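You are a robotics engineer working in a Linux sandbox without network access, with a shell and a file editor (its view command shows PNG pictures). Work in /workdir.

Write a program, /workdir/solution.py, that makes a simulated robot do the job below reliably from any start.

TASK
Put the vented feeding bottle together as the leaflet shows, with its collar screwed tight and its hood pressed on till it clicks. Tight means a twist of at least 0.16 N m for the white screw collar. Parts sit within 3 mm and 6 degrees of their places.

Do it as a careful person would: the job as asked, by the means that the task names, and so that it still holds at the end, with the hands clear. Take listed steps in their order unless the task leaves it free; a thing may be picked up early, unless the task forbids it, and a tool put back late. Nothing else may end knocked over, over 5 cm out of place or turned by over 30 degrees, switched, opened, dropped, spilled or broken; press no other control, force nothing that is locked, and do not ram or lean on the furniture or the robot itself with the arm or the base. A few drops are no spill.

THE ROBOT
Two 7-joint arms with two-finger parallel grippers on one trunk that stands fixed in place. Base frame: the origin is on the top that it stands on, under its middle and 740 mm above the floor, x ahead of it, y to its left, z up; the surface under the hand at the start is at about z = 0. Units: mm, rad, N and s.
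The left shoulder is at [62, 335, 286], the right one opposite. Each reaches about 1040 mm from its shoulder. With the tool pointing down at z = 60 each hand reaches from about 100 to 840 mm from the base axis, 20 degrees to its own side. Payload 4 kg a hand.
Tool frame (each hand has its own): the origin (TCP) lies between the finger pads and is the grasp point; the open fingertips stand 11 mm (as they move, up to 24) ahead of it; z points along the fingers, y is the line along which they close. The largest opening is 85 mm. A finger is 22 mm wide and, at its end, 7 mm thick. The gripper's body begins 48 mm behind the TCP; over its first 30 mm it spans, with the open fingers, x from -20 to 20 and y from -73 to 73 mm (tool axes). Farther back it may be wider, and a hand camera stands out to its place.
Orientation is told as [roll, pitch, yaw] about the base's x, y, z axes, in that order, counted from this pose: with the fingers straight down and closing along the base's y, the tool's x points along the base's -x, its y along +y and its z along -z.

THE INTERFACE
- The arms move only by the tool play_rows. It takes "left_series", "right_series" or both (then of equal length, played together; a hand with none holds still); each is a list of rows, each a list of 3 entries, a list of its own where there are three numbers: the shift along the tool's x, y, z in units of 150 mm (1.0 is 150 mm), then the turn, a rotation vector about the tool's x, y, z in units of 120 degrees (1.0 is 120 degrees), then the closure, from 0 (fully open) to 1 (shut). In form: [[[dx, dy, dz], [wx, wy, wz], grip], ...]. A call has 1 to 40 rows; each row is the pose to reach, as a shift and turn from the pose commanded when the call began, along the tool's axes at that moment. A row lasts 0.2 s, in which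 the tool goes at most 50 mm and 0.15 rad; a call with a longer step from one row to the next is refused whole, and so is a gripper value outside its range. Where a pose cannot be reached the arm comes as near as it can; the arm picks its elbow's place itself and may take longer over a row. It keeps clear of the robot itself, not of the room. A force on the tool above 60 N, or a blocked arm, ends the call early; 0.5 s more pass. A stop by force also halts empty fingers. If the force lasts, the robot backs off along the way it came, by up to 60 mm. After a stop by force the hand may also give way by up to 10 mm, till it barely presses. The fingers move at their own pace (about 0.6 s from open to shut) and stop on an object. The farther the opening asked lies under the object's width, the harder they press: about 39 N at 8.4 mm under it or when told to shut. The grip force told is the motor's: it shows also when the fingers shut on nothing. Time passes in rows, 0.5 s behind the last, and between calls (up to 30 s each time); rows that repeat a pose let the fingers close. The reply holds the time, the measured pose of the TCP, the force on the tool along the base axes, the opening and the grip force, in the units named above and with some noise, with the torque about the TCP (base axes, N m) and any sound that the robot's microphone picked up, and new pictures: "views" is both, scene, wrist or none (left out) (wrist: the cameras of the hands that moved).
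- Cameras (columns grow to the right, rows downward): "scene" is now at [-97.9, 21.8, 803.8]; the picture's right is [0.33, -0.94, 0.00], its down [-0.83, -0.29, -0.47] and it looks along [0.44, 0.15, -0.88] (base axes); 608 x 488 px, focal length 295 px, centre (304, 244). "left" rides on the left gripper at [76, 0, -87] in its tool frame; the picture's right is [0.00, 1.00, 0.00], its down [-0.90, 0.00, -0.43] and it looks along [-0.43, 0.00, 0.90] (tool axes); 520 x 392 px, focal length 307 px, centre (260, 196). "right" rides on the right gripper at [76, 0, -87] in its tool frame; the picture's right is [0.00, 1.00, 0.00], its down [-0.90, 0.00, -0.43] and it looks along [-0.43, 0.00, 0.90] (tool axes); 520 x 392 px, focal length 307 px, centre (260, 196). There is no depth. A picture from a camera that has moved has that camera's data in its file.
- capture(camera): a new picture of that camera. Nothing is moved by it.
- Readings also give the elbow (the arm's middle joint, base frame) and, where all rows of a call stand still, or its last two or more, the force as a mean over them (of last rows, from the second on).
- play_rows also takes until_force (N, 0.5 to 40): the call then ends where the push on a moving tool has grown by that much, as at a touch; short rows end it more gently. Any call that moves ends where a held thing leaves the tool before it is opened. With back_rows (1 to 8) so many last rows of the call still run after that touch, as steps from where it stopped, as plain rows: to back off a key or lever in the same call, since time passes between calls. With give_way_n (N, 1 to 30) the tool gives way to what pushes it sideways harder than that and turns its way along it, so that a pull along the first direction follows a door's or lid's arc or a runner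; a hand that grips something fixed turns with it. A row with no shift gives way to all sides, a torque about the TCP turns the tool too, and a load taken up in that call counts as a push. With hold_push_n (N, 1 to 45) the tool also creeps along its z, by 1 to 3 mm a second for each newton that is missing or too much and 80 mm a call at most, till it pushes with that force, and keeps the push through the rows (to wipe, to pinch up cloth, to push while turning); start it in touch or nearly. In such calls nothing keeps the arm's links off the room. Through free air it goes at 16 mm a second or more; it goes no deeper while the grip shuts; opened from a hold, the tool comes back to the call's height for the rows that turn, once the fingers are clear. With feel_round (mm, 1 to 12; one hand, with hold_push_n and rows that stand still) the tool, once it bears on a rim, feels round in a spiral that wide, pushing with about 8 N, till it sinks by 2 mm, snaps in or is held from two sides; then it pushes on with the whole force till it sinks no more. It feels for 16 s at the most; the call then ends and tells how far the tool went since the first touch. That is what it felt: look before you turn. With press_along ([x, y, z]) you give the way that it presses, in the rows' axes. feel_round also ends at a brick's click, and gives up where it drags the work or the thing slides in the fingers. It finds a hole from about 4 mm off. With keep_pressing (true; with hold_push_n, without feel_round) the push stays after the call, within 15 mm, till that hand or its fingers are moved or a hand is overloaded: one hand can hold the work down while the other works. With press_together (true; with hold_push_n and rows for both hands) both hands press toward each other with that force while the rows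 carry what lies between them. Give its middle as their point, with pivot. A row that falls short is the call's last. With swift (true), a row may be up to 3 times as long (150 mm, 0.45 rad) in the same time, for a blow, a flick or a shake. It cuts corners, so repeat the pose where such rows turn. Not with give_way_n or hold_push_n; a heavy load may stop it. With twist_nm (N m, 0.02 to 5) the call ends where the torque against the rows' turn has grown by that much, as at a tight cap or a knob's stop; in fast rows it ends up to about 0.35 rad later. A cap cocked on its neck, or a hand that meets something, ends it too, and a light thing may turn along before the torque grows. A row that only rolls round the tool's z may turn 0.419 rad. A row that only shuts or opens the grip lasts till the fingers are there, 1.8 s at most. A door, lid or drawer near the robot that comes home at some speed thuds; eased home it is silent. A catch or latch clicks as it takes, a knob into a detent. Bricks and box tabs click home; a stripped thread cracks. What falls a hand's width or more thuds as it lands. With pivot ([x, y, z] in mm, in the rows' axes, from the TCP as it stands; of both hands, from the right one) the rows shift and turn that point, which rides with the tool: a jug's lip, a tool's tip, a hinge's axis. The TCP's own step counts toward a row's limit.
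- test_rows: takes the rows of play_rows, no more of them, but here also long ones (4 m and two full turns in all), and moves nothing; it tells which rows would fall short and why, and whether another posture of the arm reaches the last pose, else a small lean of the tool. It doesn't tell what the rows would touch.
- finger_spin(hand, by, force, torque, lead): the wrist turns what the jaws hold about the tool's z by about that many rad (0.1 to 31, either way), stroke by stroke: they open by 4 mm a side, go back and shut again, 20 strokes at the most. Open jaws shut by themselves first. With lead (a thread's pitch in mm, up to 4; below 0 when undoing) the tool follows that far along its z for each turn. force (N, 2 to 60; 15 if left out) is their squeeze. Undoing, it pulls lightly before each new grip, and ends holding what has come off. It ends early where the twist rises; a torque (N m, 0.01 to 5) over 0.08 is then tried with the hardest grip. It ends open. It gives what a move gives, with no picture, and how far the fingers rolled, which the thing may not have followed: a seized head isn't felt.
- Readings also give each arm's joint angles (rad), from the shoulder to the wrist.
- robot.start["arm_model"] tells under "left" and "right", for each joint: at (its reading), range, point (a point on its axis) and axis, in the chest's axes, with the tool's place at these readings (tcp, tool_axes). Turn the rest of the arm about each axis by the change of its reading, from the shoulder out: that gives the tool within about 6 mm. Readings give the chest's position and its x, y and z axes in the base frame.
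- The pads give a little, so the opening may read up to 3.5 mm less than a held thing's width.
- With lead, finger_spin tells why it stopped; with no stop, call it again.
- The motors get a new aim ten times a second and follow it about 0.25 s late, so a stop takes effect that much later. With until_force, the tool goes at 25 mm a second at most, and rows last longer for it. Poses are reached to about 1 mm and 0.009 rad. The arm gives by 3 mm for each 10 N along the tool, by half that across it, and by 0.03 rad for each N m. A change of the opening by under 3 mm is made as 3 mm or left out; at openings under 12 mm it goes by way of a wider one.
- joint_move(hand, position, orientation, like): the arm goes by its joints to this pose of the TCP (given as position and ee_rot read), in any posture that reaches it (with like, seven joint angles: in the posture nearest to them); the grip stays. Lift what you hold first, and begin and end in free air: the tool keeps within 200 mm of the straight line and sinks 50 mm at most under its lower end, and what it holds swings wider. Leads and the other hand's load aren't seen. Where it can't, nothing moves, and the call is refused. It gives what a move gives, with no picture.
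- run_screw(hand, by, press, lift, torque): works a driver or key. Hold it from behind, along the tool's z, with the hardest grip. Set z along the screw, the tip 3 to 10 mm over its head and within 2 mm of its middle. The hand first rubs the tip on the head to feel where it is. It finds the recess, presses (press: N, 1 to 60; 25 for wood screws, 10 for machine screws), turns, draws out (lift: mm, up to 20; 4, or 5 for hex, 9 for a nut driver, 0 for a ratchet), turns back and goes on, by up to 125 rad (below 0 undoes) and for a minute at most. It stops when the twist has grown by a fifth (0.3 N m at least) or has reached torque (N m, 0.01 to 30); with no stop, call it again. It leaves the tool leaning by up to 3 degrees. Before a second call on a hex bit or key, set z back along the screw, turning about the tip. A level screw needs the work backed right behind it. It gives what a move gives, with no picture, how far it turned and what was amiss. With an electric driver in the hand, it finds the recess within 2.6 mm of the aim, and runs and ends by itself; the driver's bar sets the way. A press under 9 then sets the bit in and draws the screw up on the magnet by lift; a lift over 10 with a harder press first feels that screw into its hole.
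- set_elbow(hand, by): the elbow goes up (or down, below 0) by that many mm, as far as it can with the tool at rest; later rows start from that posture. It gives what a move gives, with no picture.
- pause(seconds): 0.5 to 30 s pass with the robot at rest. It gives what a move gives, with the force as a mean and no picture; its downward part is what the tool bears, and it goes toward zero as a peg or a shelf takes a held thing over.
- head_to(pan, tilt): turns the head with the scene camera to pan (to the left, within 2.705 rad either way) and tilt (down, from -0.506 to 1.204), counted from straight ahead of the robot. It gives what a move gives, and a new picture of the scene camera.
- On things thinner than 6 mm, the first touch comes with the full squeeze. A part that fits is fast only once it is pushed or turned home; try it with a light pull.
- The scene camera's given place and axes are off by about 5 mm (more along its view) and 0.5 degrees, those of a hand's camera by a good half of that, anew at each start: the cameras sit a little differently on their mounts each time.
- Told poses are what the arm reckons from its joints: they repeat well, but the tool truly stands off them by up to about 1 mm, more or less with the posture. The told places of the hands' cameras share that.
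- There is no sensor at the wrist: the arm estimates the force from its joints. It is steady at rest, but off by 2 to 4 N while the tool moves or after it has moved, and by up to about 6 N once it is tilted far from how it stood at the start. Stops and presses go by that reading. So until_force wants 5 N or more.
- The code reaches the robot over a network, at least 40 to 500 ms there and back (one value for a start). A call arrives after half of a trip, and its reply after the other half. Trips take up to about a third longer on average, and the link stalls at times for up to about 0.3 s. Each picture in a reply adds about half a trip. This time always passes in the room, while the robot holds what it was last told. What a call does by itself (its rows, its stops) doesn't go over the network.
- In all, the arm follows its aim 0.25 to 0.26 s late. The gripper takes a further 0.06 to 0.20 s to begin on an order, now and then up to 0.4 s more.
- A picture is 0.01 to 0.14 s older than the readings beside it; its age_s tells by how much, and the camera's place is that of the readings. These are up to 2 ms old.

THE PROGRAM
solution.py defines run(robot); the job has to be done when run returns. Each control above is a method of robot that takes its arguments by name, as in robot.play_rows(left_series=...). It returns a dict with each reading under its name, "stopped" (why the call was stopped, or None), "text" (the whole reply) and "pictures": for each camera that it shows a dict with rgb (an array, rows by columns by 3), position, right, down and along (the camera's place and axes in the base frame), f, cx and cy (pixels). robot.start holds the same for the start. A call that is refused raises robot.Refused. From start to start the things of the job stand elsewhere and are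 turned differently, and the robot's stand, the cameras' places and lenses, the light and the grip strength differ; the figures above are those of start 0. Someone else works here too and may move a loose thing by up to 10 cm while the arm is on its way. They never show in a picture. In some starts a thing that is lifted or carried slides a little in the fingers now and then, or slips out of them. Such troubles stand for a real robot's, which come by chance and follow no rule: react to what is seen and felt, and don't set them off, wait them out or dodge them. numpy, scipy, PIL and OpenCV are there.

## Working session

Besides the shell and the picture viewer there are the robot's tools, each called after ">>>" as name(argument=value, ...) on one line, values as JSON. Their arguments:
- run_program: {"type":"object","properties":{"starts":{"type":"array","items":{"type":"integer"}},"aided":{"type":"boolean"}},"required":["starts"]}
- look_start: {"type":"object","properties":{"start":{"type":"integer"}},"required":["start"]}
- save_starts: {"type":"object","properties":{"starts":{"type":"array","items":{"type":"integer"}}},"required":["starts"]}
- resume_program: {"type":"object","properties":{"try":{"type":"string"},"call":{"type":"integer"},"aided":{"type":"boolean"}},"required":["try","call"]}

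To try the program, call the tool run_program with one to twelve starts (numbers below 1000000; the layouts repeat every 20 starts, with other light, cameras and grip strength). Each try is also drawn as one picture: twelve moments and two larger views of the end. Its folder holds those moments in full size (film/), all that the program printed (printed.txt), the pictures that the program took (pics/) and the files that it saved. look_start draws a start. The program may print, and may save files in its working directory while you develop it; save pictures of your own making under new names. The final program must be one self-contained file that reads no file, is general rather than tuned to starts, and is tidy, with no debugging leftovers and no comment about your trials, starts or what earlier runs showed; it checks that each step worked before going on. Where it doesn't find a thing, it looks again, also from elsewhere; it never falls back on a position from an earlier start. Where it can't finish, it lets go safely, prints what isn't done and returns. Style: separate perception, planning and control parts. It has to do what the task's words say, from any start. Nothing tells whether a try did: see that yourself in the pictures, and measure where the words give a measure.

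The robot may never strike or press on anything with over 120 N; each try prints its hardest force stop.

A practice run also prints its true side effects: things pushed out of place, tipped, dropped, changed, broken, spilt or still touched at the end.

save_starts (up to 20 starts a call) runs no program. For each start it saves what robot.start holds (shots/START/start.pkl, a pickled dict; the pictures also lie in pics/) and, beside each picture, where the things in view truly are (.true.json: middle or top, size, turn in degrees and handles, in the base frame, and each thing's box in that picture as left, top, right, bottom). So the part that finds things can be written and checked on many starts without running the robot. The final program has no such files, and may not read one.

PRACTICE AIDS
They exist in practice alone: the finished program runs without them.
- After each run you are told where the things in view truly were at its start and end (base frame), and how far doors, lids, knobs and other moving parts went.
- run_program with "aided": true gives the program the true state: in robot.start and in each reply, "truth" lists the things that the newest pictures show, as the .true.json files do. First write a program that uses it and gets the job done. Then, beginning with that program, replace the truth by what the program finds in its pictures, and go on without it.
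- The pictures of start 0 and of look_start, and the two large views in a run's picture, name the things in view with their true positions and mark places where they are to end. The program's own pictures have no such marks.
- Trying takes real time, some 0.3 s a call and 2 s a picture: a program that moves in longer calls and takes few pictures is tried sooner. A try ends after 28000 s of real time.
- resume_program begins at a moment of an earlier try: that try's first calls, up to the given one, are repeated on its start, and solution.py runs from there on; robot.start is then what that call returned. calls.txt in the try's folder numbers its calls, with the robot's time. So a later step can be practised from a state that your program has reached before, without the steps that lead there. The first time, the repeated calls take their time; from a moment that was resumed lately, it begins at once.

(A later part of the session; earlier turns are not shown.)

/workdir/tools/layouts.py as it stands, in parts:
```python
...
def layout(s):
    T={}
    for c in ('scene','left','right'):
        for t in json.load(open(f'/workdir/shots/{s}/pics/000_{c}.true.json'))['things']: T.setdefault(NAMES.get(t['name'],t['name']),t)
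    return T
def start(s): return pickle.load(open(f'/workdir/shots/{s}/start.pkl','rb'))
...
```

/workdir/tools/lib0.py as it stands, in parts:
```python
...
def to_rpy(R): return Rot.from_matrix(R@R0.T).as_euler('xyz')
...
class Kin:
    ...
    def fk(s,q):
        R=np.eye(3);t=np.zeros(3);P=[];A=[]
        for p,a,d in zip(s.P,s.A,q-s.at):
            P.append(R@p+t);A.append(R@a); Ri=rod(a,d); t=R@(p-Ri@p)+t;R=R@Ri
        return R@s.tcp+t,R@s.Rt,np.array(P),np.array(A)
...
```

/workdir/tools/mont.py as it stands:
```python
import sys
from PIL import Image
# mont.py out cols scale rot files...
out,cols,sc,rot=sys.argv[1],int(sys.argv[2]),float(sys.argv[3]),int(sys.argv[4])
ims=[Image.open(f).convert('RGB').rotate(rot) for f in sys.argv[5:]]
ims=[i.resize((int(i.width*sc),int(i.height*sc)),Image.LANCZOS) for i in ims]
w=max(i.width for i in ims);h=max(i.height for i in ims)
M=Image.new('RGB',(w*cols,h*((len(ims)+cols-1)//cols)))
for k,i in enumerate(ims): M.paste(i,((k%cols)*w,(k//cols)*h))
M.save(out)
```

View /workdir/tmp/a.png

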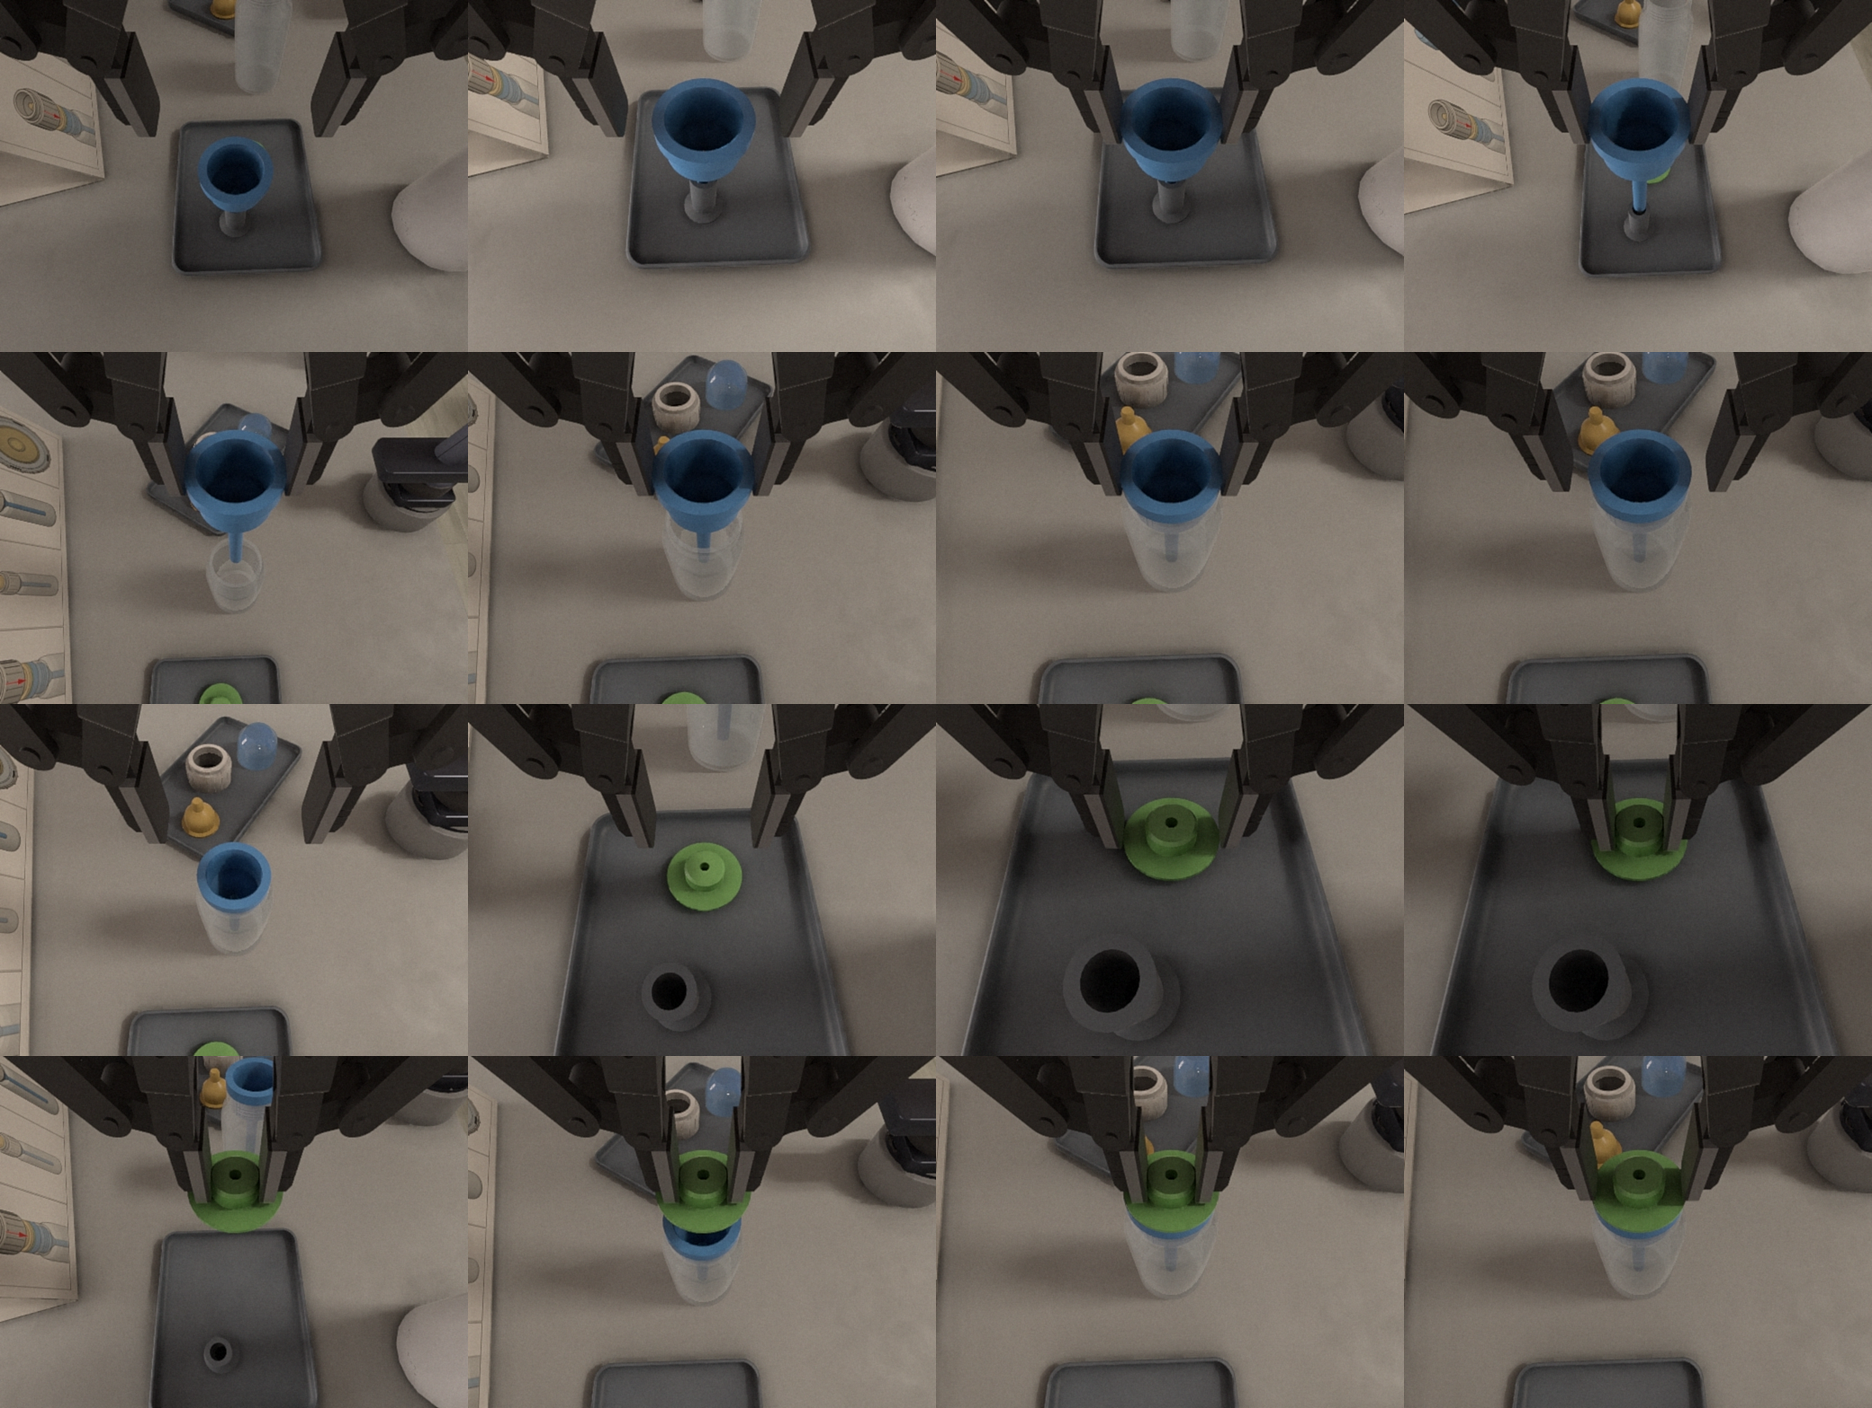

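```bash
cd /workdir; cat > tmp/k.py <<'E'
import sys; sys.path.insert(0,'tools')
from lib0 import *
from layouts import *
for s in (0,8):
  for h in ('left','right'):
    K=Kin(start(s),h); p,R,P,A=K.fk(np.zeros(7)); print(h,p,'\n',R,'\n',np.c_[P,A])
print(start(0)['text'][:1500])
E
python tmp/k.py; python tools/mont.py tmp/a.png 2 1.0 0 $(ls runs/015_start0/film/*.png | tail -2) 
```

```text
left [  60.01  328.65 1330.6 ] 
 [[-1. -0. -0.]
 [ 0. -1. -0.]
 [-0. -0.  1.]] 
 [[  60.07  329.99  157.6     0.      0.     -1.  ]
 [  60.04  335.36  285.9     0.      1.      0.  ]
 [  60.02  341.75  496.3     0.     -0.      1.  ]
 [  60.    335.35  706.72    0.      1.     -0.  ]
 [  60.08  328.96  915.16    0.      0.      1.  ]
 [  60.02  328.8  1021.1     0.      1.     -0.  ]
 [  60.01  328.65 1188.6    -0.     -0.      1.  ]]
right [  59.8  -328.79 1330.56] 
 [[-1. -0. -0.]
 [ 0. -1. -0.]
 [-0. -0.  1.]] 
 [[  59.93 -330.01  157.6     0.      0.      1.  ]
 [  59.95 -335.39  285.9     0.      1.      0.  ]
 [  59.92 -341.73  496.3    -0.     -0.     -1.  ]
 [  59.93 -335.33  706.71    0.      1.      0.  ]
 [  59.94 -329.03  915.14    0.     -0.     -1.  ]
 [  59.94 -328.82 1021.06    0.      1.     -0.  ]
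 [  59.91 -328.71 1188.46    0.      0.     -1.  ]]
left [  60.1   328.89 1330.35] 
 [[-1. -0.  0.]
 [ 0. -1. -0.]
 [ 0. -0.  1.]] 
 [[  59.97  330.09  157.4     0.      0.     -1.  ]
 [  59.95  335.47  285.7     0.      1.      0.  ]
 [  60.02  341.85  496.1     0.     -0.      1.  ]
 [  60.02  335.5   706.54    0.      1.      0.  ]
 [  60.06  329.13  914.94    0.     -0.      1.  ]
 [  60.13  328.96 1020.85    0.      1.      0.  ]
 [  60.08  328.82 1188.25    0.     -0.      1.  ]]
right [  59.92 -328.41 1330.26] 
 [[-1. -0.  0.]
 [ 0. -1.  0.]
 [ 0.  0.  1.]] 
 [[  59.83 -329.91  157.4     0.      0.      1.  ]
 [  59.86 -335.31  285.7     0.      1.      0.  ]
 [  59.82 -341.66  496.14   -0.      0.     -1.  ]
 [  59.88 -335.28  706.48    0.      1.     -0.  ]
 [  59.84 -328.9   914.84    0.      0.     -1.  ]
 [  59.88 -328.75 1020.76    0.      1.     -0.  ]
 [  59.87 -328.49 1188.16   -0.     -0.     -1.  ]]
t: 0.0
left_position: [468.3, 455.8, 331.9]
left_ee_rot: [0.0, 0.0, -0.002]
left_wrist_force: [0.0, 0.0, 0.0]
left_moment: [0.0, 0.0, 0.0]
left_gripper_width: 85.1
left_finger_force: 0.1
left_joint angles: [0.428, 0.4, 1.091, 1.473, -0.353, 1.482, -2.478]
left_elbow: [216.9, 267.9, 670.9]
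right_position: [376.0, 4.6, 323.5]
right_ee_rot: [0.0, 0.0, 0.0]
right_wrist_force: [0.0, 0.0, 0.0]
right_moment: [0.0, 0.0, 0.0]
right_gripper_width: 85.1
right_finger_force: 0.0
right_joint angles: [0.808, 0.363, -0.005, 1.356, 0.002, 1.422, 2.328]
right_elbow: [167.1, -225.9, 678.9]
chest position: [-0.0, 0.0, 285.9]
chest axes: [[1.0, -0.0002, 0.0], [0.0002, 1.0, 0.0], [0.0, 0.0, 1.0]]
head pan, tilt: [0.337, 1.084]
```

View /workdir/tmp/a.png

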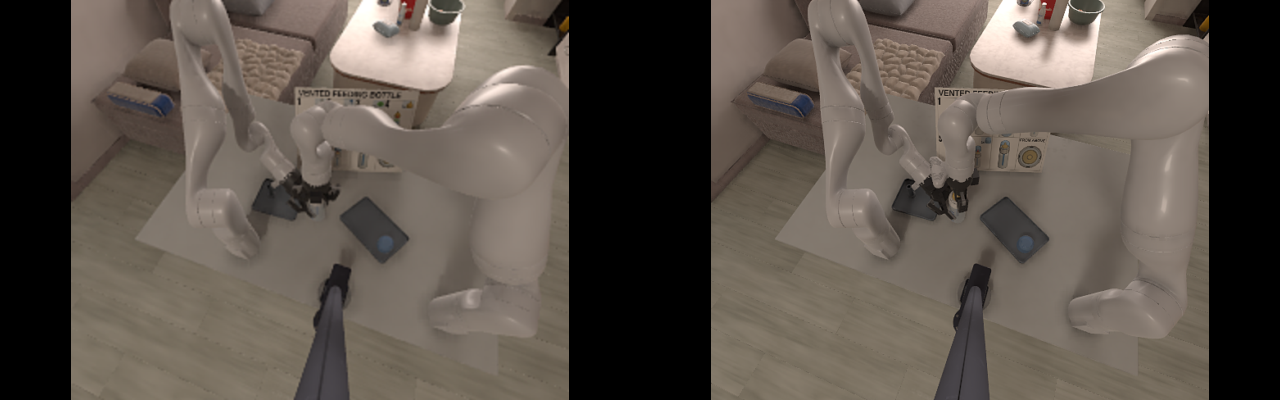

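```bash
mkdir -p /workdir/src; cd /workdir/src; cat > a_model.py <<'E'
"""Assembles the vented feeding bottle: vent tube, vent plug, teat, screw collar, hood.

Lengths are in mm, angles in rad, forces in N; places are in the robot's base frame.
The file has four parts: the model of the things, perception, planning and control.
"""
import re
from dataclasses import dataclass, field

import cv2
import numpy as np
from scipy.optimize import minimize
from scipy.spatial.transform import Rotation

# ======================================================================================
# Model: frames, the parts of the bottle, and what is known about the table
# ======================================================================================

UP = np.array([0.0, 0.0, 1.0])
TOOL_DOWN = np.diag([-1.0, 1.0, -1.0])
SIDES = ("left", "right")
TRAY_FLOOR = 4.0


def unit(v):
    return v / np.maximum(np.linalg.norm(v, axis=-1, keepdims=True), 1e-9)


def turn(rotvec):
    return Rotation.from_rotvec(rotvec).as_matrix()


def heading(angle):
    return np.array([np.cos(angle), np.sin(angle), 0.0])


def angle_between(a, b):
    return float(np.arccos(np.clip(np.dot(a, b), -1.0, 1.0)))


def turn_onto(a, b):
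    """The smallest rotation that takes the direction a to the direction b."""
    return turn(unit(np.cross(a, b)) * angle_between(a, b))


def tool_axes(yaw, lean=0.0):
    """Fingers down, the camera looking along yaw; lean swings the fingers that way."""
    return turn(UP * yaw) @ turn([0.0, -lean, 0.0]) @ TOOL_DOWN


@dataclass(frozen=True, eq=False)
class Frame:
    """A place p with axes R (columns)."""
    p: np.ndarray
    R: np.ndarray

    def shifted(self, by):
        return Frame(self.p + by, self.R)

    def backed(self, distance):
        return self.shifted(-distance * self.R[:, 2])

    def at_height(self, z):
        return self.shifted(UP * (z - self.p[2]))

    def toward(self, other, share):
        swing = Rotation.from_matrix(self.R.T @ other.R).as_rotvec()
        return Frame(self.p + share * (other.p - self.p), self.R @ turn(share * swing))

    def gap(self, other):
        """Distance and angle to another frame."""
        swing = Rotation.from_matrix(self.R.T @ other.R).magnitude()
        return float(np.linalg.norm(other.p - self.p)), float(swing)


@dataclass(frozen=True, eq=False)
class Pose:
    """Where a round part is: the middle of its lower end, and its axis from there."""
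    foot: np.ndarray
    axis: np.ndarray = field(default_factory=lambda: UP)

    def at(self, height):
        return self.foot + height * self.axis

    def within(self, frame):
        return Pose(frame.R.T @ (self.foot - frame.p), frame.R.T @ self.axis)

    def carried_by(self, frame):
        return Pose(frame.p + frame.R @ self.foot, frame.R @ self.axis)

    @property
    def tilt(self):
        return angle_between(self.axis, UP)


@dataclass(frozen=True, eq=False)
class Part:
    name: str
    height: float
    radius: float
    seat: float        # height of its foot in the finished bottle
    tips: float        # height above its foot that the fingertips go down to
    width: float       # its width where it is gripped
    squeeze: float     # the opening asked for to grip it


BOTTLE = Part("bottle", 125.0, 29.0, seat=0.0, tips=60.0, width=58.0, squeeze=0.0)
TUBE = Part("vent tube", 121.0, 23.0, seat=12.0, tips=111.0, width=46.0, squeeze=37.0)
PLUG = Part("vent plug", 18.0, 23.0, seat=127.0, tips=10.0, width=24.0, squeeze=14.0)
TEAT = Part("teat", 41.0, 23.0, seat=135.5, tips=5.0, width=37.0, squeeze=27.0)
COLLAR = Part("screw collar", 34.0, 29.0, seat=114.0, tips=11.0, width=58.0, squeeze=48.0)
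HOOD = Part("hood", 41.0, 27.5, seat=142.5, tips=11.0, width=55.0, squeeze=47.0)
ORDER = (TUBE, PLUG, TEAT, COLLAR, HOOD)

THREAD_PITCH = 3.0
THREAD_TRAVEL = 6.0                 # the loose collar rests this far above its seat
SLEEVE_HEIGHT, SLEEVE_RADIUS = 64.0, 15.0
LEAFLET_WIDTH, LEAFLET_HEIGHT, LEAFLET_DEPTH, LEAFLET_LEAN = 420.0, 265.0, 193.0, 134.0


@dataclass
class World:
    """What the robot believes."""
    loose: dict = field(default_factory=dict)     # Part -> Pose, the bottle too
    fitted: list = field(default_factory=list)    # parts on the bottle, in their order
    leaflet: Frame = None                         # middle of its front foot; y points back
    sleeve: np.ndarray = None                     # foot of the stand of the vent tube
    tight: bool = False

    def seat_of(self, part):
        raised = THREAD_TRAVEL if part is COLLAR and not self.tight else 0.0
        return Pose(self.loose[BOTTLE].foot + UP * (part.seat + raised))

    def stack_top(self):
        return max([BOTTLE.height] + [part.seat + part.height for part in self.fitted])
E
cat > c_plan.py <<'E'


# ======================================================================================
# Planning: arm postures, room round the arms, and the choice of arm and grasp
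# ======================================================================================

TRAVEL_HEIGHT = 360.0       # of the TCP, for moves by the joints: above all on the table
HOVER = 60.0                # a last look is taken this far back from a grasp
FAR_HOVER = 140.0
CARRY_GAP = 22.0            # a carried part passes this far above the bottle


def tip_reach(opening):
    """How far the fingertips stand ahead of the TCP."""
    return float(np.interp(opening, [0, 22, 46, 58, 72, 85], [24, 24, 22, 20, 16.5, 11]))


def hand_spheres(opening):
    """Spheres (x, y, z, radius) that cover a hand and its wrist, in the tool frame."""
    half, tip = opening / 2, tip_reach(opening)
    side = [(x, half + 4.5 + flare, z, 5.0) for x in (-7, 0, 7)
            for z, flare in ((tip - 5, 0), (tip - 15, 1), (tip - 25, 3), (tip - 34, 5))]
    side += [(0, half + 14, -28, 15), (0, half + 16, -48, 17), (0, 52, -70, 22),
             (0, 42, -92, 22), (62, 25, -152, 28)]
    middle = [(0, 0, -72, 24), (0, 0, -112, 40), (0, 0, -155, 44), (0, 0, -205, 46),
              (0, 0, -255, 48), (80, 0, -98, 18), (55, 0, -105, 15), (-42, 0, -100, 18)]
    return np.array(side + [(x, -y, z, r) for x, y, z, r in side] + middle, float)


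def part_spheres(part, pose):
    radius = min(part.radius, part.height / 2 + 8)
    heights = np.linspace(min(radius, part.height / 2), part.height - min(radius, part.height / 2), 4)
    return np.array([[*pose.at(h), radius] for h in heights])


class ArmModel:
    """A shoulder-elbow-wrist arm, taken with its elbow up."""

    def __init__(self, start, side):
        model = start["arm_model"][side]
        chest = np.array(start["chest axes"]).T
        points = np.array(model["point"] + [model["tcp"]]) @ chest.T + start["chest position"]
        axes = unit(np.array(model["axis"]) @ chest.T)
        for i, reading in enumerate(model["at"]):      # stretch the arm straight up
            back = turn(-reading * axes[i])
            points[i + 1:] = (points[i + 1:] - points[i]) @ back.T + points[i]
            axes[i + 1:] = axes[i + 1:] @ back.T
        self.side = side
        self.outward = 1.0 if side == "left" else -1.0
        self.shoulder = np.array([*points[0, :2], points[1, 2]])
        self.upper, self.fore, self.hand = np.diff(points[[1, 3, 5, 7], 2])
        self.signs = np.sign(axes[np.arange(7), [2, 1, 2, 1, 2, 1, 2]])
        self.limits = np.array(model["range"])

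    def frame(self, joints):
        q = np.asarray(joints) * self.signs
        upper = Rotation.from_euler("ZYZ", q[:3]).as_matrix()
        fore = upper @ turn([0.0, q[3], 0.0])
        hand = fore @ Rotation.from_euler("ZYZ", q[4:]).as_matrix()
        p = self.shoulder + self.upper * upper[:, 2] + self.fore * fore[:, 2] + self.hand * hand[:, 2]
        return Frame(p, hand * [-1, -1, 1])

    def postures(self, places, axes):
        """Joint angles, elbows, wrists and the ease (1 is plenty, below 0 fails) of poses."""
        wrists = places - self.hand * axes[:, :, 2]
        span = wrists - self.shoulder
        length = np.linalg.norm(span, axis=1)
        a, b = self.upper, self.fore
        bend = np.arccos(np.clip((length ** 2 - a * a - b * b) / (2 * a * b), -1, 1))
        pan = np.arctan2(span[:, 1], span[:, 0])
        pitch = np.arccos(span[:, 2] / length) - np.arctan2(b * np.sin(bend), a + b * np.cos(bend))
        elbows = self.shoulder + a * np.c_[np.sin(pitch) * np.cos(pan), np.sin(pitch) * np.sin(pan), np.cos(pitch)]
        fore = Rotation.from_euler("ZY", np.c_[pan, pitch + bend]).as_matrix()
        m = fore.transpose(0, 2, 1) @ (axes * [-1, -1, 1])
        joints = np.c_[pan, pitch, 0 * pan, bend, np.arctan2(m[:, 1, 2], m[:, 0, 2]),
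                       np.arccos(np.clip(m[:, 2, 2], -1, 1)), np.arctan2(m[:, 2, 1], -m[:, 2, 0])]
        if abs(joints[0, 4]) > np.pi / 2 + 0.3:         # the same pose with the wrist bent back
            joints[:, 5] *= -1
            joints[:, [4, 6]] -= np.pi * np.sign(joints[:, [4, 6]])
        joints *= self.signs
        spare = np.minimum(joints - self.limits[:, 0], self.limits[:, 1] - joints)
        ease = (spare / [0.6, 0.3, 0.3, 0.25, 0.8, 0.2, 0.9]).min(axis=1)
        ease = np.minimum(ease, (a + b - 6 - length) / 30)
        ease = np.minimum(ease, 0.4 + 2 * np.abs(joints[:, 5]))
        if len(joints) > 1 and np.abs(np.diff(joints, axis=0)).max() > 1.0:
            ease[:] = -1.0
        return joints, elbows, wrists, ease

    def joints(self, frame):
        return self.postures(frame.p[None], frame.R[None])[0][0]

    def spheres(self, frames, opening):
        """Spheres over the hand and links at all those frames, and the ease of the worst."""
        places, axes = np.array([f.p for f in frames]), np.array([f.R for f in frames])
        _, elbows, wrists, ease = self.postures(places, axes)
        local = hand_spheres(opening)
        hand = places[:, None] + np.einsum("nij,kj->nki", axes, local[:, :3])
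        share = np.linspace(0, 1, 6)[None, :, None]
        links = np.concatenate([wrists[:, None] + share * (elbows - wrists)[:, None],
                                elbows[:, None] + 0.7 * share * (self.shoulder - elbows)[:, None]], axis=1)
        radii = np.r_[local[:, 3], np.full(links.shape[1], 56.0)]
        centres = np.concatenate([hand, links], axis=1)
        return np.c_[centres.reshape(-1, 3), np.tile(radii, len(frames))], float(ease.min())

    def aloft(self, frame):
        """The frame raised to the travel height, and drawn in as far as the reach needs."""
        high = frame.at_height(max(TRAVEL_HEIGHT, frame.p[2]))
        span = high.p - self.hand * high.R[:, 2] - self.shoulder
        level = np.hypot(*span[:2])
        wanted = np.clip(level, 170.0, np.sqrt(max(675.0 ** 2 - span[2] ** 2, 200.0 ** 2)))
        return high.shifted(unit(span * [1, 1, 0]) * (wanted - level))

    def parked(self):
        out = heading(self.outward * 1.5)
        return Frame(self.shoulder * [1, 1, 0] + 215 * out + 440 * UP, tool_axes(self.outward * np.pi))


def along(*corners, step=45.0):
    """Frames along the straight path through those corners."""
    frames = [corners[0]]
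    for a, b in zip(corners, corners[1:]):
        distance, angle = a.gap(b)
        count = int(max(distance / step, angle / 0.3)) + 1
        frames += [a.toward(b, k / count) if angle > 1e-3 else a.shifted((b.p - a.p) * k / count)
                   for k in range(1, count + 1)]
    return frames


class Obstacles:
    """Everything an arm must keep off. Room is a distance over the distance wished for."""

    def __init__(self, world, arms, without=()):
        self.leaflet = world.leaflet
        self.spheres = np.zeros((0, 4))
        mast = unit(np.array([-100.0, 0.0, 670.0]))
        self.posts = [(Pose(np.zeros(3)), 130.0, 55.0, 25.0), (Pose(np.array([55.0, 0, 85])), 50.0, 45.0, 25.0),
                      (Pose(130 * UP, mast), 800.0, 35.0, 60.0)]
        self.posts += [(Pose(arm.shoulder * [1, 1, 0]), 330.0, 55.0, 25.0) for arm in arms.values()]
        self.fixed = len(self.posts)
        for part, pose in world.loose.items():
            if part not in without:
                height = world.stack_top() if part is BOTTLE else part.height
                self.posts.append((pose, height, part.radius, 25.0 if part in (BOTTLE, TUBE) else 10.0))
        if world.sleeve is not None and "sleeve" not in without:
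            self.posts.append((Pose(world.sleeve * [1, 1, 0]), SLEEVE_HEIGHT, SLEEVE_RADIUS, 15.0))

    def with_arm(self, arm, frame, opening):
        self.spheres = arm.spheres([frame], opening)[0]
        self.spheres = self.spheres[self.spheres[:, 3] > 10]
        return self

    def room(self, spheres):
        centres, radii = spheres[:, :3], spheres[:, 3]
        rooms = [((centres[:, 2] - radii) / np.where(radii > 10, 20.0, 1.0)).min()]
        for pose, length, radius, wish in self.posts:
            offset = centres - pose.foot
            height = offset @ pose.axis
            beside = np.sqrt(np.maximum((offset ** 2).sum(axis=1) - height ** 2, 0)) - radius
            beyond = np.abs(height - length / 2) - length / 2
            gap = np.hypot(np.maximum(beside, 0), np.maximum(beyond, 0)) + np.minimum(np.maximum(beside, beyond), 0)
            rooms.append((gap - radii).min() / wish)
        if self.leaflet is not None:
            x, y, z = ((centres - self.leaflet.p) @ self.leaflet.R).T
            front = unit(np.array([-LEAFLET_HEIGHT, LEAFLET_LEAN]))
            back = unit(np.array([LEAFLET_HEIGHT, LEAFLET_DEPTH - LEAFLET_LEAN]))
            off = np.max([front[0] * y + front[1] * z, back[0] * (y - LEAFLET_DEPTH) + back[1] * z,
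                          z - LEAFLET_HEIGHT], axis=0)
            aside = np.abs(x) - LEAFLET_WIDTH / 2
            gap = np.where((off > 0) & (aside > 0), np.hypot(off, aside), np.maximum(off, aside))
            rooms.append((gap - radii).min() / 55.0)
        if len(self.spheres):
            big = spheres[radii > 10]
            gap = np.linalg.norm(big[:, None, :3] - self.spheres[:, :3], axis=2) - big[:, 3:] - self.spheres[:, 3]
            rooms.append((gap / np.where((big[:, 3:] > 50) | (self.spheres[:, 3] > 50), 70.0, 12.0)).min() + 0.5)
        return float(min(rooms))


@dataclass(frozen=True, eq=False)
class Grasp:
    side: str
    frame: Frame
    opening: float
    merit: float


def seat_frame(hold, seat, axes):
    """The tool frame, turned as near to axes as may be, that puts a held part at its seat."""
    axes = turn_onto(axes @ hold.axis, seat.axis) @ axes
    return Frame(seat.foot - axes @ hold.foot, axes)


def grasp_frame(part, pose, axes):
    """The tool frame with those axes whose pads take the part at its gripping height."""
    slant = angle_between(-axes[:, 2], pose.axis)
    middle = pose.at(part.tips + 6 + 4 * np.sin(slant))
    return Frame(middle - (tip_reach(part.width) - 6) * axes[:, 2], axes)


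class Planner:
    def __init__(self, start, world):
        self.world = world
        self.arms = {side: ArmModel(start, side) for side in SIDES}

    def obstacles(self, side, without=()):
        """What that arm has to keep off while the other one is parked."""
        other = self.arms[SIDES[side == "left"]]
        return Obstacles(self.world, self.arms, without).with_arm(other, other.parked(), 85.0)

    def merit(self, side, frames, opening, obstacles):
        spheres, ease = self.arms[side].spheres(frames, opening)
        return ease if ease < 0 else min(ease, obstacles.room(spheres))

    def carry_height(self, part, pose):
        """The height of the part's foot while it is carried."""
        clear = SLEEVE_HEIGHT if part is TUBE else pose.foot[2]
        return max(self.world.stack_top(), clear) + CARRY_GAP

    def pick(self, part, favoured=None, shunned=()):
        """The best grasp from which a standing part can be carried to its seat."""
        pose, seat = self.world.loose[part], self.world.seat_of(part)
        opening = min(part.width + 16, 85.0)
        rise = UP * (self.carry_height(part, pose) - pose.foot[2])
        best = None
        for side, arm in self.arms.items():
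            at_part, at_bottle = self.obstacles(side, [part]), self.obstacles(side, [part, BOTTLE])
            for lean in np.radians([0, 12, -12, 24, -24]):
                for yaw in np.radians(np.arange(0, 360, 15)):
                    cost = 0.9 * abs(lean) + 0.1 * (favoured not in (None, side))
                    if best is not None and best.merit > 1.05 - cost:
                        break
                    grasp = grasp_frame(part, pose, tool_axes(yaw, lean))
                    if any(side == g.side and grasp.gap(g.frame)[1] < 0.5 for g in shunned):
                        continue
                    down = seat_frame(pose.within(grasp), seat, grasp.R)
                    over = down.at_height(grasp.p[2] + rise[2])
                    path = along(arm.aloft(grasp.backed(FAR_HOVER)), grasp.backed(FAR_HOVER), grasp, grasp.shifted(rise), over)
                    merit = self.merit(side, path, opening, at_part)
                    if merit > 0:
                        merit = min(merit, self.merit(side, along(down, over, arm.aloft(over)), opening, at_bottle))
                    merit = min(merit, 1.0) + 0.05 * np.tanh(merit / 2) - cost if merit > 0 else merit - 1
                    if best is None or merit > best.merit:
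                        best = Grasp(side, grasp, opening, merit)
        return best if best is not None and best.merit > -1 else None

    def screwing(self):
        """The grasps of the hand that holds the bottle and of the one that turns the collar."""
        bottle, collar = self.world.loose[BOTTLE], self.world.seat_of(COLLAR)
        best = None
        for side, arm in self.arms.items():
            top = self.arms[SIDES[side == "left"]]
            to_bottle = bottle.foot - top.shoulder
            facing = np.arctan2(to_bottle[1], to_bottle[0]) + np.pi
            turning = grasp_frame(COLLAR, collar, tool_axes(facing))
            sweep = [grasp_frame(COLLAR, collar, tool_axes(facing + a)) for a in np.linspace(1.5, -1.5, 9)]
            sweep = along(top.aloft(turning), turning) + along(turning, sweep[0]) + sweep
            around = self.obstacles(side, [BOTTLE])
            for yaw in np.radians(np.arange(0, 360, 7.5)):
                axes = tool_axes(yaw, np.radians(60))
                hold = Frame(bottle.at(BOTTLE.tips) - 5 * heading(yaw), axes)
                merit = self.merit(side, along(*self.holder_path(side, hold)), 85.0, around)
                if merit > 0:
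                    both = Obstacles(self.world, self.arms, [BOTTLE]).with_arm(arm, hold, BOTTLE.width)
                    merit = min(merit, self.merit(top.side, sweep, 70.0, both))
                if merit > 0 and (best is None or merit > best[0].merit):
                    best = Grasp(side, hold, 85.0, merit), Grasp(top.side, turning, 74.0, merit)
        return best

    def holder_path(self, side, hold):
        back = -unit(hold.R[:, 2] * [1, 1, 0])
        near = hold.shifted(55 * back + 18 * UP)
        above = hold.shifted(75 * back + 120 * UP)
        return self.arms[side].aloft(above), above, near, hold
E
cd ..; cat > tools/simworld.py <<'E'
import sys; sys.path.insert(0,'/workdir/tools')
from layouts import *
def load(*files):
    ns={}
    exec(compile('\n'.join(open('/workdir/src/'+f).read() for f in files),'sol','exec'),ns); return ns
def true_world(S,T):
    W=S['World']()
    for k,P in (('bottle','BOTTLE'),('tube','TUBE'),('plug','PLUG'),('teat','TEAT'),('collar','COLLAR'),('hood','HOOD')):
        W.loose[S[P]]=S['Pose'](np.array([*T[k]['centre'][:2],T[k]['foot_top_z'][0]],float))
    R=S['turn'](S['UP']*np.radians(T['leaflet']['yaw']))
    W.leaflet=S['Frame'](np.array([*T['leaflet']['centre'][:2],0.])-R[:,1]*96.5,R)
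    W.sleeve=W.loose[S['TUBE']].foot.copy()
    return W
E
cat > tmp/p1.py <<'E'
import sys,time; sys.path.insert(0,'tools')
from simworld import *
from lib0 import Kin,to_rpy,rpy
S=load('a_model.py','c_plan.py'); globals().update({k:v for k,v in S.items() if not k.startswith('__')})
st=start(0)
for side in SIDES:
    A=ArmModel(st,side); f=A.frame(st[side+'_joint angles']); print(f.p,st[side+'_position'],to_rpy(f.R)); q=A.joints(f); print(q,Kin(st,side).fk(q)[0], A.joints(A.parked()))
for s in range(20):
    W=true_world(S,layout(s)); P=Planner(start(s),W); out=[]; t=time.time(); fav=None
    for part in ORDER:
        g=P.pick(part,fav)
        if g is None: out.append('NONE')
        else:
            r=np.degrees(to_rpy(g.frame.R)); out.append('%s %4d/%3d %.2f'%(g.side[0],r[2],-r[1],g.merit)); fav=g.side
        del W.loose[part]; W.fitted.append(part)
        if part is COLLAR:
            g=P.screwing(); out.append('NONE' if g is None else '[hold %s %4d %.2f]'%(g[0].side[0],np.degrees(to_rpy(g[0].frame.R))[2],g[0].merit))
    print('%2d'%s,' | '.join(out),'%.1fs'%(time.time()-t))
E
python tmp/p1.py
```

```text
[455.97 454.55 336.03] [468.3, 455.8, 331.9] [ 0.  0. -0.]
[-0.3   0.25  0.    1.47  0.    1.42 -2.84] [456.35 453.23 336.02] [-1.5  -0.23  0.    1.63 -0.    1.74  1.5 ]
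[377.05   3.91 323.37] [376.0, 4.6, 323.5] [ 0. -0. -0.]
[ 0.81  0.36 -0.    1.36  0.    1.42  2.33] [376.16   4.84 323.37] [-1.5  -0.23  0.    1.63 -0.    1.74  1.5 ]
 0 l -165/ 11 0.72 | l  135/ 11 0.21 | l -120/  0 0.18 | r -120/  0 0.17 | NONE | r -120/  0 0.32 2.1s
 1 r -165/-12 0.30 | r -120/  0 0.07 | r -120/  0 0.14 | r -120/  0 0.18 | NONE | l -120/  0 0.16 2.4s
 2 l -120/  0 0.47 | l -120/  0 0.41 | r  180/ 11 0.06 | r -104/ 11 0.18 | NONE | r -104/ 23 -0.14 2.0s
 3 l -149/ 11 0.53 | l -120/  0 0.43 | r -149/  0 0.29 | r  -90/ 11 0.18 | NONE | r  180/ 23 -0.13 2.0s
 4 l  180/ 11 0.51 | l -165/ 11 0.20 | l -120/  0 0.22 | r -120/  0 0.17 | NONE | r -120/  0 0.37 2.1s
 5 l  180/ 23 0.42 | l  119/ 23 -0.12 | l -120/  0 0.25 | r -120/  0 0.20 | NONE | r -120/  0 0.41 2.0s
 6 l  165/ 12 0.39 | l  135/ 11 0.16 | l -120/  0 0.22 | r -120/  0 0.20 | NONE | r -120/  0 0.31 2.2s
 7 r -149/-12 0.38 | r -120/  0 0.24 | r -120/  0 0.00 | r -149/-23 -0.35 | NONE | NONE 2.2s
 8 l -149/ 11 0.66 | l -149/ 11 0.19 | r -120/  0 0.19 | r -120/  0 0.39 | NONE | r -165/ 11 0.18 2.3s
 9 l -165/ 11 0.67 | l -165/ 11 0.12 | l -120/  0 0.19 | r -120/  0 0.16 | NONE | r -120/  0 0.31 2.4s
10 l -165/ 11 0.43 | l -120/  0 0.35 | r -120/  0 0.23 | r -120/  0 0.39 | NONE | r  150/ 12 0.19 2.4s
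11 l -120/  0 0.73 | l -120/  0 0.26 | r -120/  0 0.16 | r -120/  0 0.31 | NONE | r -120/  0 0.37 2.7s
12 l -135/ 11 0.65 | l -149/ 11 0.20 | r -149/  0 0.26 | r  -59/ 12 0.17 | NONE | r  180/ 23 -0.14 2.8s
13 l -120/  0 0.79 | l -120/  0 0.40 | r -120/  0 0.26 | r -120/  0 0.17 | NONE | r -149/ 11 -0.11 2.8s
14 l -120/  0 0.91 | l -120/  0 0.41 | r -120/  0 0.20 | r -120/  0 0.38 | NONE | r  180/ 11 0.18 2.4s
15 r -149/-12 0.13 | r -120/  0 0.14 | NONE | NONE | NONE | NONE 2.2s
16 l  150/ 12 0.29 | l  165/ 12 0.21 | r -120/  0 0.26 | r -120/  0 0.31 | NONE | r -149/ 11 0.04 2.8s
17 r -149/-12 0.15 | r -120/  0 0.16 | NONE | NONE | NONE | NONE 2.3s
18 r -120/  0 0.37 | r -120/  0 0.34 | r -120/  0 0.00 | r -149/-23 -0.35 | NONE | NONE 2.6s
19 l -120/ 12 0.75 | l -135/ 11 0.20 | l -120/  0 0.18 | r -120/  0 0.07 | NONE | r -120/  0 0.21 2.7s
```

```bash
cd /workdir; cat > tmp/p2.py <<'E'
import sys,time; sys.path.insert(0,'tools')
from simworld import *
S=load('a_model.py','c_plan.py'); globals().update({k:v for k,v in S.items() if not k.startswith('__')})
np.set_printoptions(precision=2,suppress=True,linewidth=170)
s=0
W=true_world(S,layout(s)); P=Planner(start(s),W); part=TEAT; side='right'; arm=P.arms[side]
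pose=W.loose[part]
for yaw in range(0,360,30):
    g=grasp_frame(part,pose,tool_axes(np.radians(yaw)))
    fr=along(arm.aloft(g.backed(140)),g.backed(140),g)
    j,e,w,ease=arm.postures(np.array([f.p for f in fr]),np.array([f.R for f in fr]))
    print(yaw,j[0],j[-1],ease.min(),P.obstacles(side,[part]).room(arm.spheres(fr,53)[0]))
print(arm.limits,g.p)
E
python tmp/p2.py
```

```text
0 [ 0.98  0.2  -0.    1.46 -0.    1.48  2.16] [ 0.98  0.65 -0.    2.02 -0.    0.47  2.16] 0.98868856981567 0.1751429795561242
30 [ 0.98  0.2  -0.    1.46 -0.    1.48  2.69] [ 0.98  0.65 -0.    2.02 -0.    0.47  2.69] 0.40691215248422696 0.1751429795561242
60 [ 0.98  0.2  -0.    1.46 -0.    1.48 -3.07] [ 0.98  0.65 -0.    2.02 -0.    0.47 -3.07] -0.01905274313010204 0.1751429795561242
90 [ 0.98  0.2  -0.    1.46 -0.    1.48 -2.55] [ 0.98  0.65 -0.    2.02 -0.    0.47 -2.55] 0.562723674201341 0.1751429795561242
120 [ 0.98  0.2  -0.    1.46 -0.    1.48 -2.02] [ 0.98  0.65 -0.    2.02 -0.    0.47 -2.02] 1.1445000915327845 0.1751429795561242
150 [ 0.98  0.2  -0.    1.46 -0.    1.48 -1.5 ] [ 0.98  0.65 -0.    2.02 -0.    0.47 -1.5 ] 1.3430943172716407 0.1751429795561242
180 [ 0.98  0.2  -0.    1.46 -0.    1.48 -0.98] [ 0.98  0.65 -0.    2.02 -0.    0.47 -0.98] 1.3430943172716407 0.1751429795561242
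210 [ 0.98  0.2  -0.    1.46 -0.    1.48 -0.45] [ 0.98  0.65 -0.    2.02 -0.    0.47 -0.45] 1.34309431727164 0.1751429795561242
240 [ 0.98  0.2  -0.    1.46 -0.    1.48  0.07] [ 0.98  0.65 -0.    2.02 -0.    0.47  0.07] 1.3430943176074415 0.17514297975782028
270 [ 0.98  0.2  -0.    1.46 -0.    1.48  0.59] [ 0.98  0.65 -0.    2.02 -0.    0.47  0.59] 1.3430943172716407 0.1751429795561242
300 [ 0.98  0.2  -0.    1.46 -0.    1.48  1.12] [ 0.98  0.65 -0.    2.02 -0.    0.47  1.12] 1.3430943172716407 0.1751429795561242
330 [ 0.98  0.2  -0.    1.46 -0.    1.48  1.64] [ 0.98  0.65 -0.    2.02 -0.    0.47  1.64] 1.3430943172716407 0.1751429795561242
[[-3.05  3.05]
 [-2.2   2.2 ]
 [-3.05  3.05]
 [ 0.03  2.53]
 [-3.05  3.05]
 [-2.04  2.04]
 [-3.05  3.05]] [282.    -1.    31.75]
```

```bash
cd /workdir; sed -i 's/elbows\[:, None\] + 0.7 \* share/elbows[:, None] + 0.45 * share/' src/c_plan.py; python tmp/p1.py
```

```text
[455.97 454.55 336.03] [468.3, 455.8, 331.9] [ 0.  0. -0.]
[-0.3   0.25  0.    1.47  0.    1.42 -2.84] [456.35 453.23 336.02] [-1.5  -0.23  0.    1.63 -0.    1.74  1.5 ]
[377.05   3.91 323.37] [376.0, 4.6, 323.5] [ 0. -0. -0.]
[ 0.81  0.36 -0.    1.36  0.    1.42  2.33] [376.16   4.84 323.37] [-1.5  -0.23  0.    1.63 -0.    1.74  1.5 ]
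 0 r -104/-12 0.84 | r -120/  0 1.03 | r -120/  0 1.03 | r -120/  0 1.02 | [hold r  112 0.95] | l   29/  0 0.93 0.9s
 1 r -120/  0 1.04 | r  119/  0 1.03 | r  -30/  0 1.03 | r -120/  0 1.00 | [hold l -127 1.09] | r -120/  0 1.03 1.0s
 2 r  165/  0 1.03 | r -120/  0 1.03 | l  105/  0 0.93 | l   75/  0 1.03 | [hold l -120 0.99] | l  105/  0 1.03 0.9s
 3 r  165/  0 1.03 | r -120/  0 1.03 | l  119/  0 0.93 | l -165/  0 1.03 | [hold r  119 1.01] | l -165/ 11 0.84 1.1s
 4 r  -90/-11 0.84 | r -120/  0 1.03 | r  135/  0 1.03 | r -120/  0 1.03 | [hold l -127 1.03] | l   14/  0 0.93 1.1s
 5 r  -75/-11 0.68 | r  150/ 12 0.84 | r  150/ 12 0.84 | r  135/  0 0.82 | [hold l -149 0.76] | r -165/ 11 0.84 1.7s
 6 r  135/  0 0.91 | r -120/  0 1.03 | r  135/  0 1.02 | r -120/  0 1.02 | [hold r  127 1.03] | l   29/  0 0.93 0.8s
 7 l   59/  0 1.04 | l   29/  0 1.03 | l  150/  0 1.03 | r  150/  0 0.93 | [hold r  -30 1.09] | r  105/  0 1.03 0.7s
 8 r  150/  0 1.03 | r -120/  0 1.03 | r  135/  0 1.02 | l   29/  0 0.93 | [hold r  119 1.01] | l  105/  0 1.03 0.8s
 9 r  -75/-11 0.85 | r -120/  0 1.03 | r  135/  0 1.03 | r -120/  0 1.03 | [hold l -120 0.93] | l   29/  0 0.93 0.9s
10 r  150/  0 1.03 | r -120/  0 1.03 | l  135/  0 0.92 | l   29/  0 1.03 | [hold l -120 1.02] | l  135/  0 1.03 0.8s
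11 r  150/  0 1.03 | r -120/  0 1.03 | r  150/  0 1.03 | r -120/  0 1.02 | [hold r  119 1.02] | l  119/  0 0.93 0.9s
12 r    0/  0 0.91 | r -120/  0 1.03 | l  105/  0 0.92 | l  105/  0 1.03 | [hold r  119 1.02] | l -165/ 11 0.84 0.9s
13 r  165/  0 1.03 | r -120/  0 1.03 | l   89/  0 0.93 | l   89/  0 1.03 | [hold r  127 1.09] | l  105/  0 1.02 0.7s
14 r    0/  0 1.02 | r -149/  0 1.03 | r  135/  0 1.02 | l   29/  0 0.93 | [hold r  135 1.09] | l  105/  0 1.03 0.7s
15 r  150/  0 1.04 | r -120/  0 1.03 | r  135/  0 0.62 | r  180/-12 0.84 | [hold r  -22 1.07] | r  180/-23 0.65 1.1s
16 r  135/  0 0.94 | r -135/  0 1.03 | l   75/  0 0.93 | l   89/  0 1.03 | [hold r  135 1.09] | l  105/  0 1.03 0.7s
17 r -120/  0 1.04 | r  135/  0 1.03 | r -165/  0 1.03 | r -165/-12 0.84 | [hold l   37 1.07] | r  180/-23 0.65 1.0s
18 l   59/  0 1.03 | l   29/  0 1.03 | r  180/  0 0.93 | r  165/  0 1.03 | [hold r   82 1.03] | r   89/  0 0.98 0.8s
19 l  180/ 11 0.84 | r -120/  0 0.93 | r  -75/  0 1.03 | r -120/  0 1.03 | [hold r  104 1.02] | l   45/  0 0.93 0.9s
```

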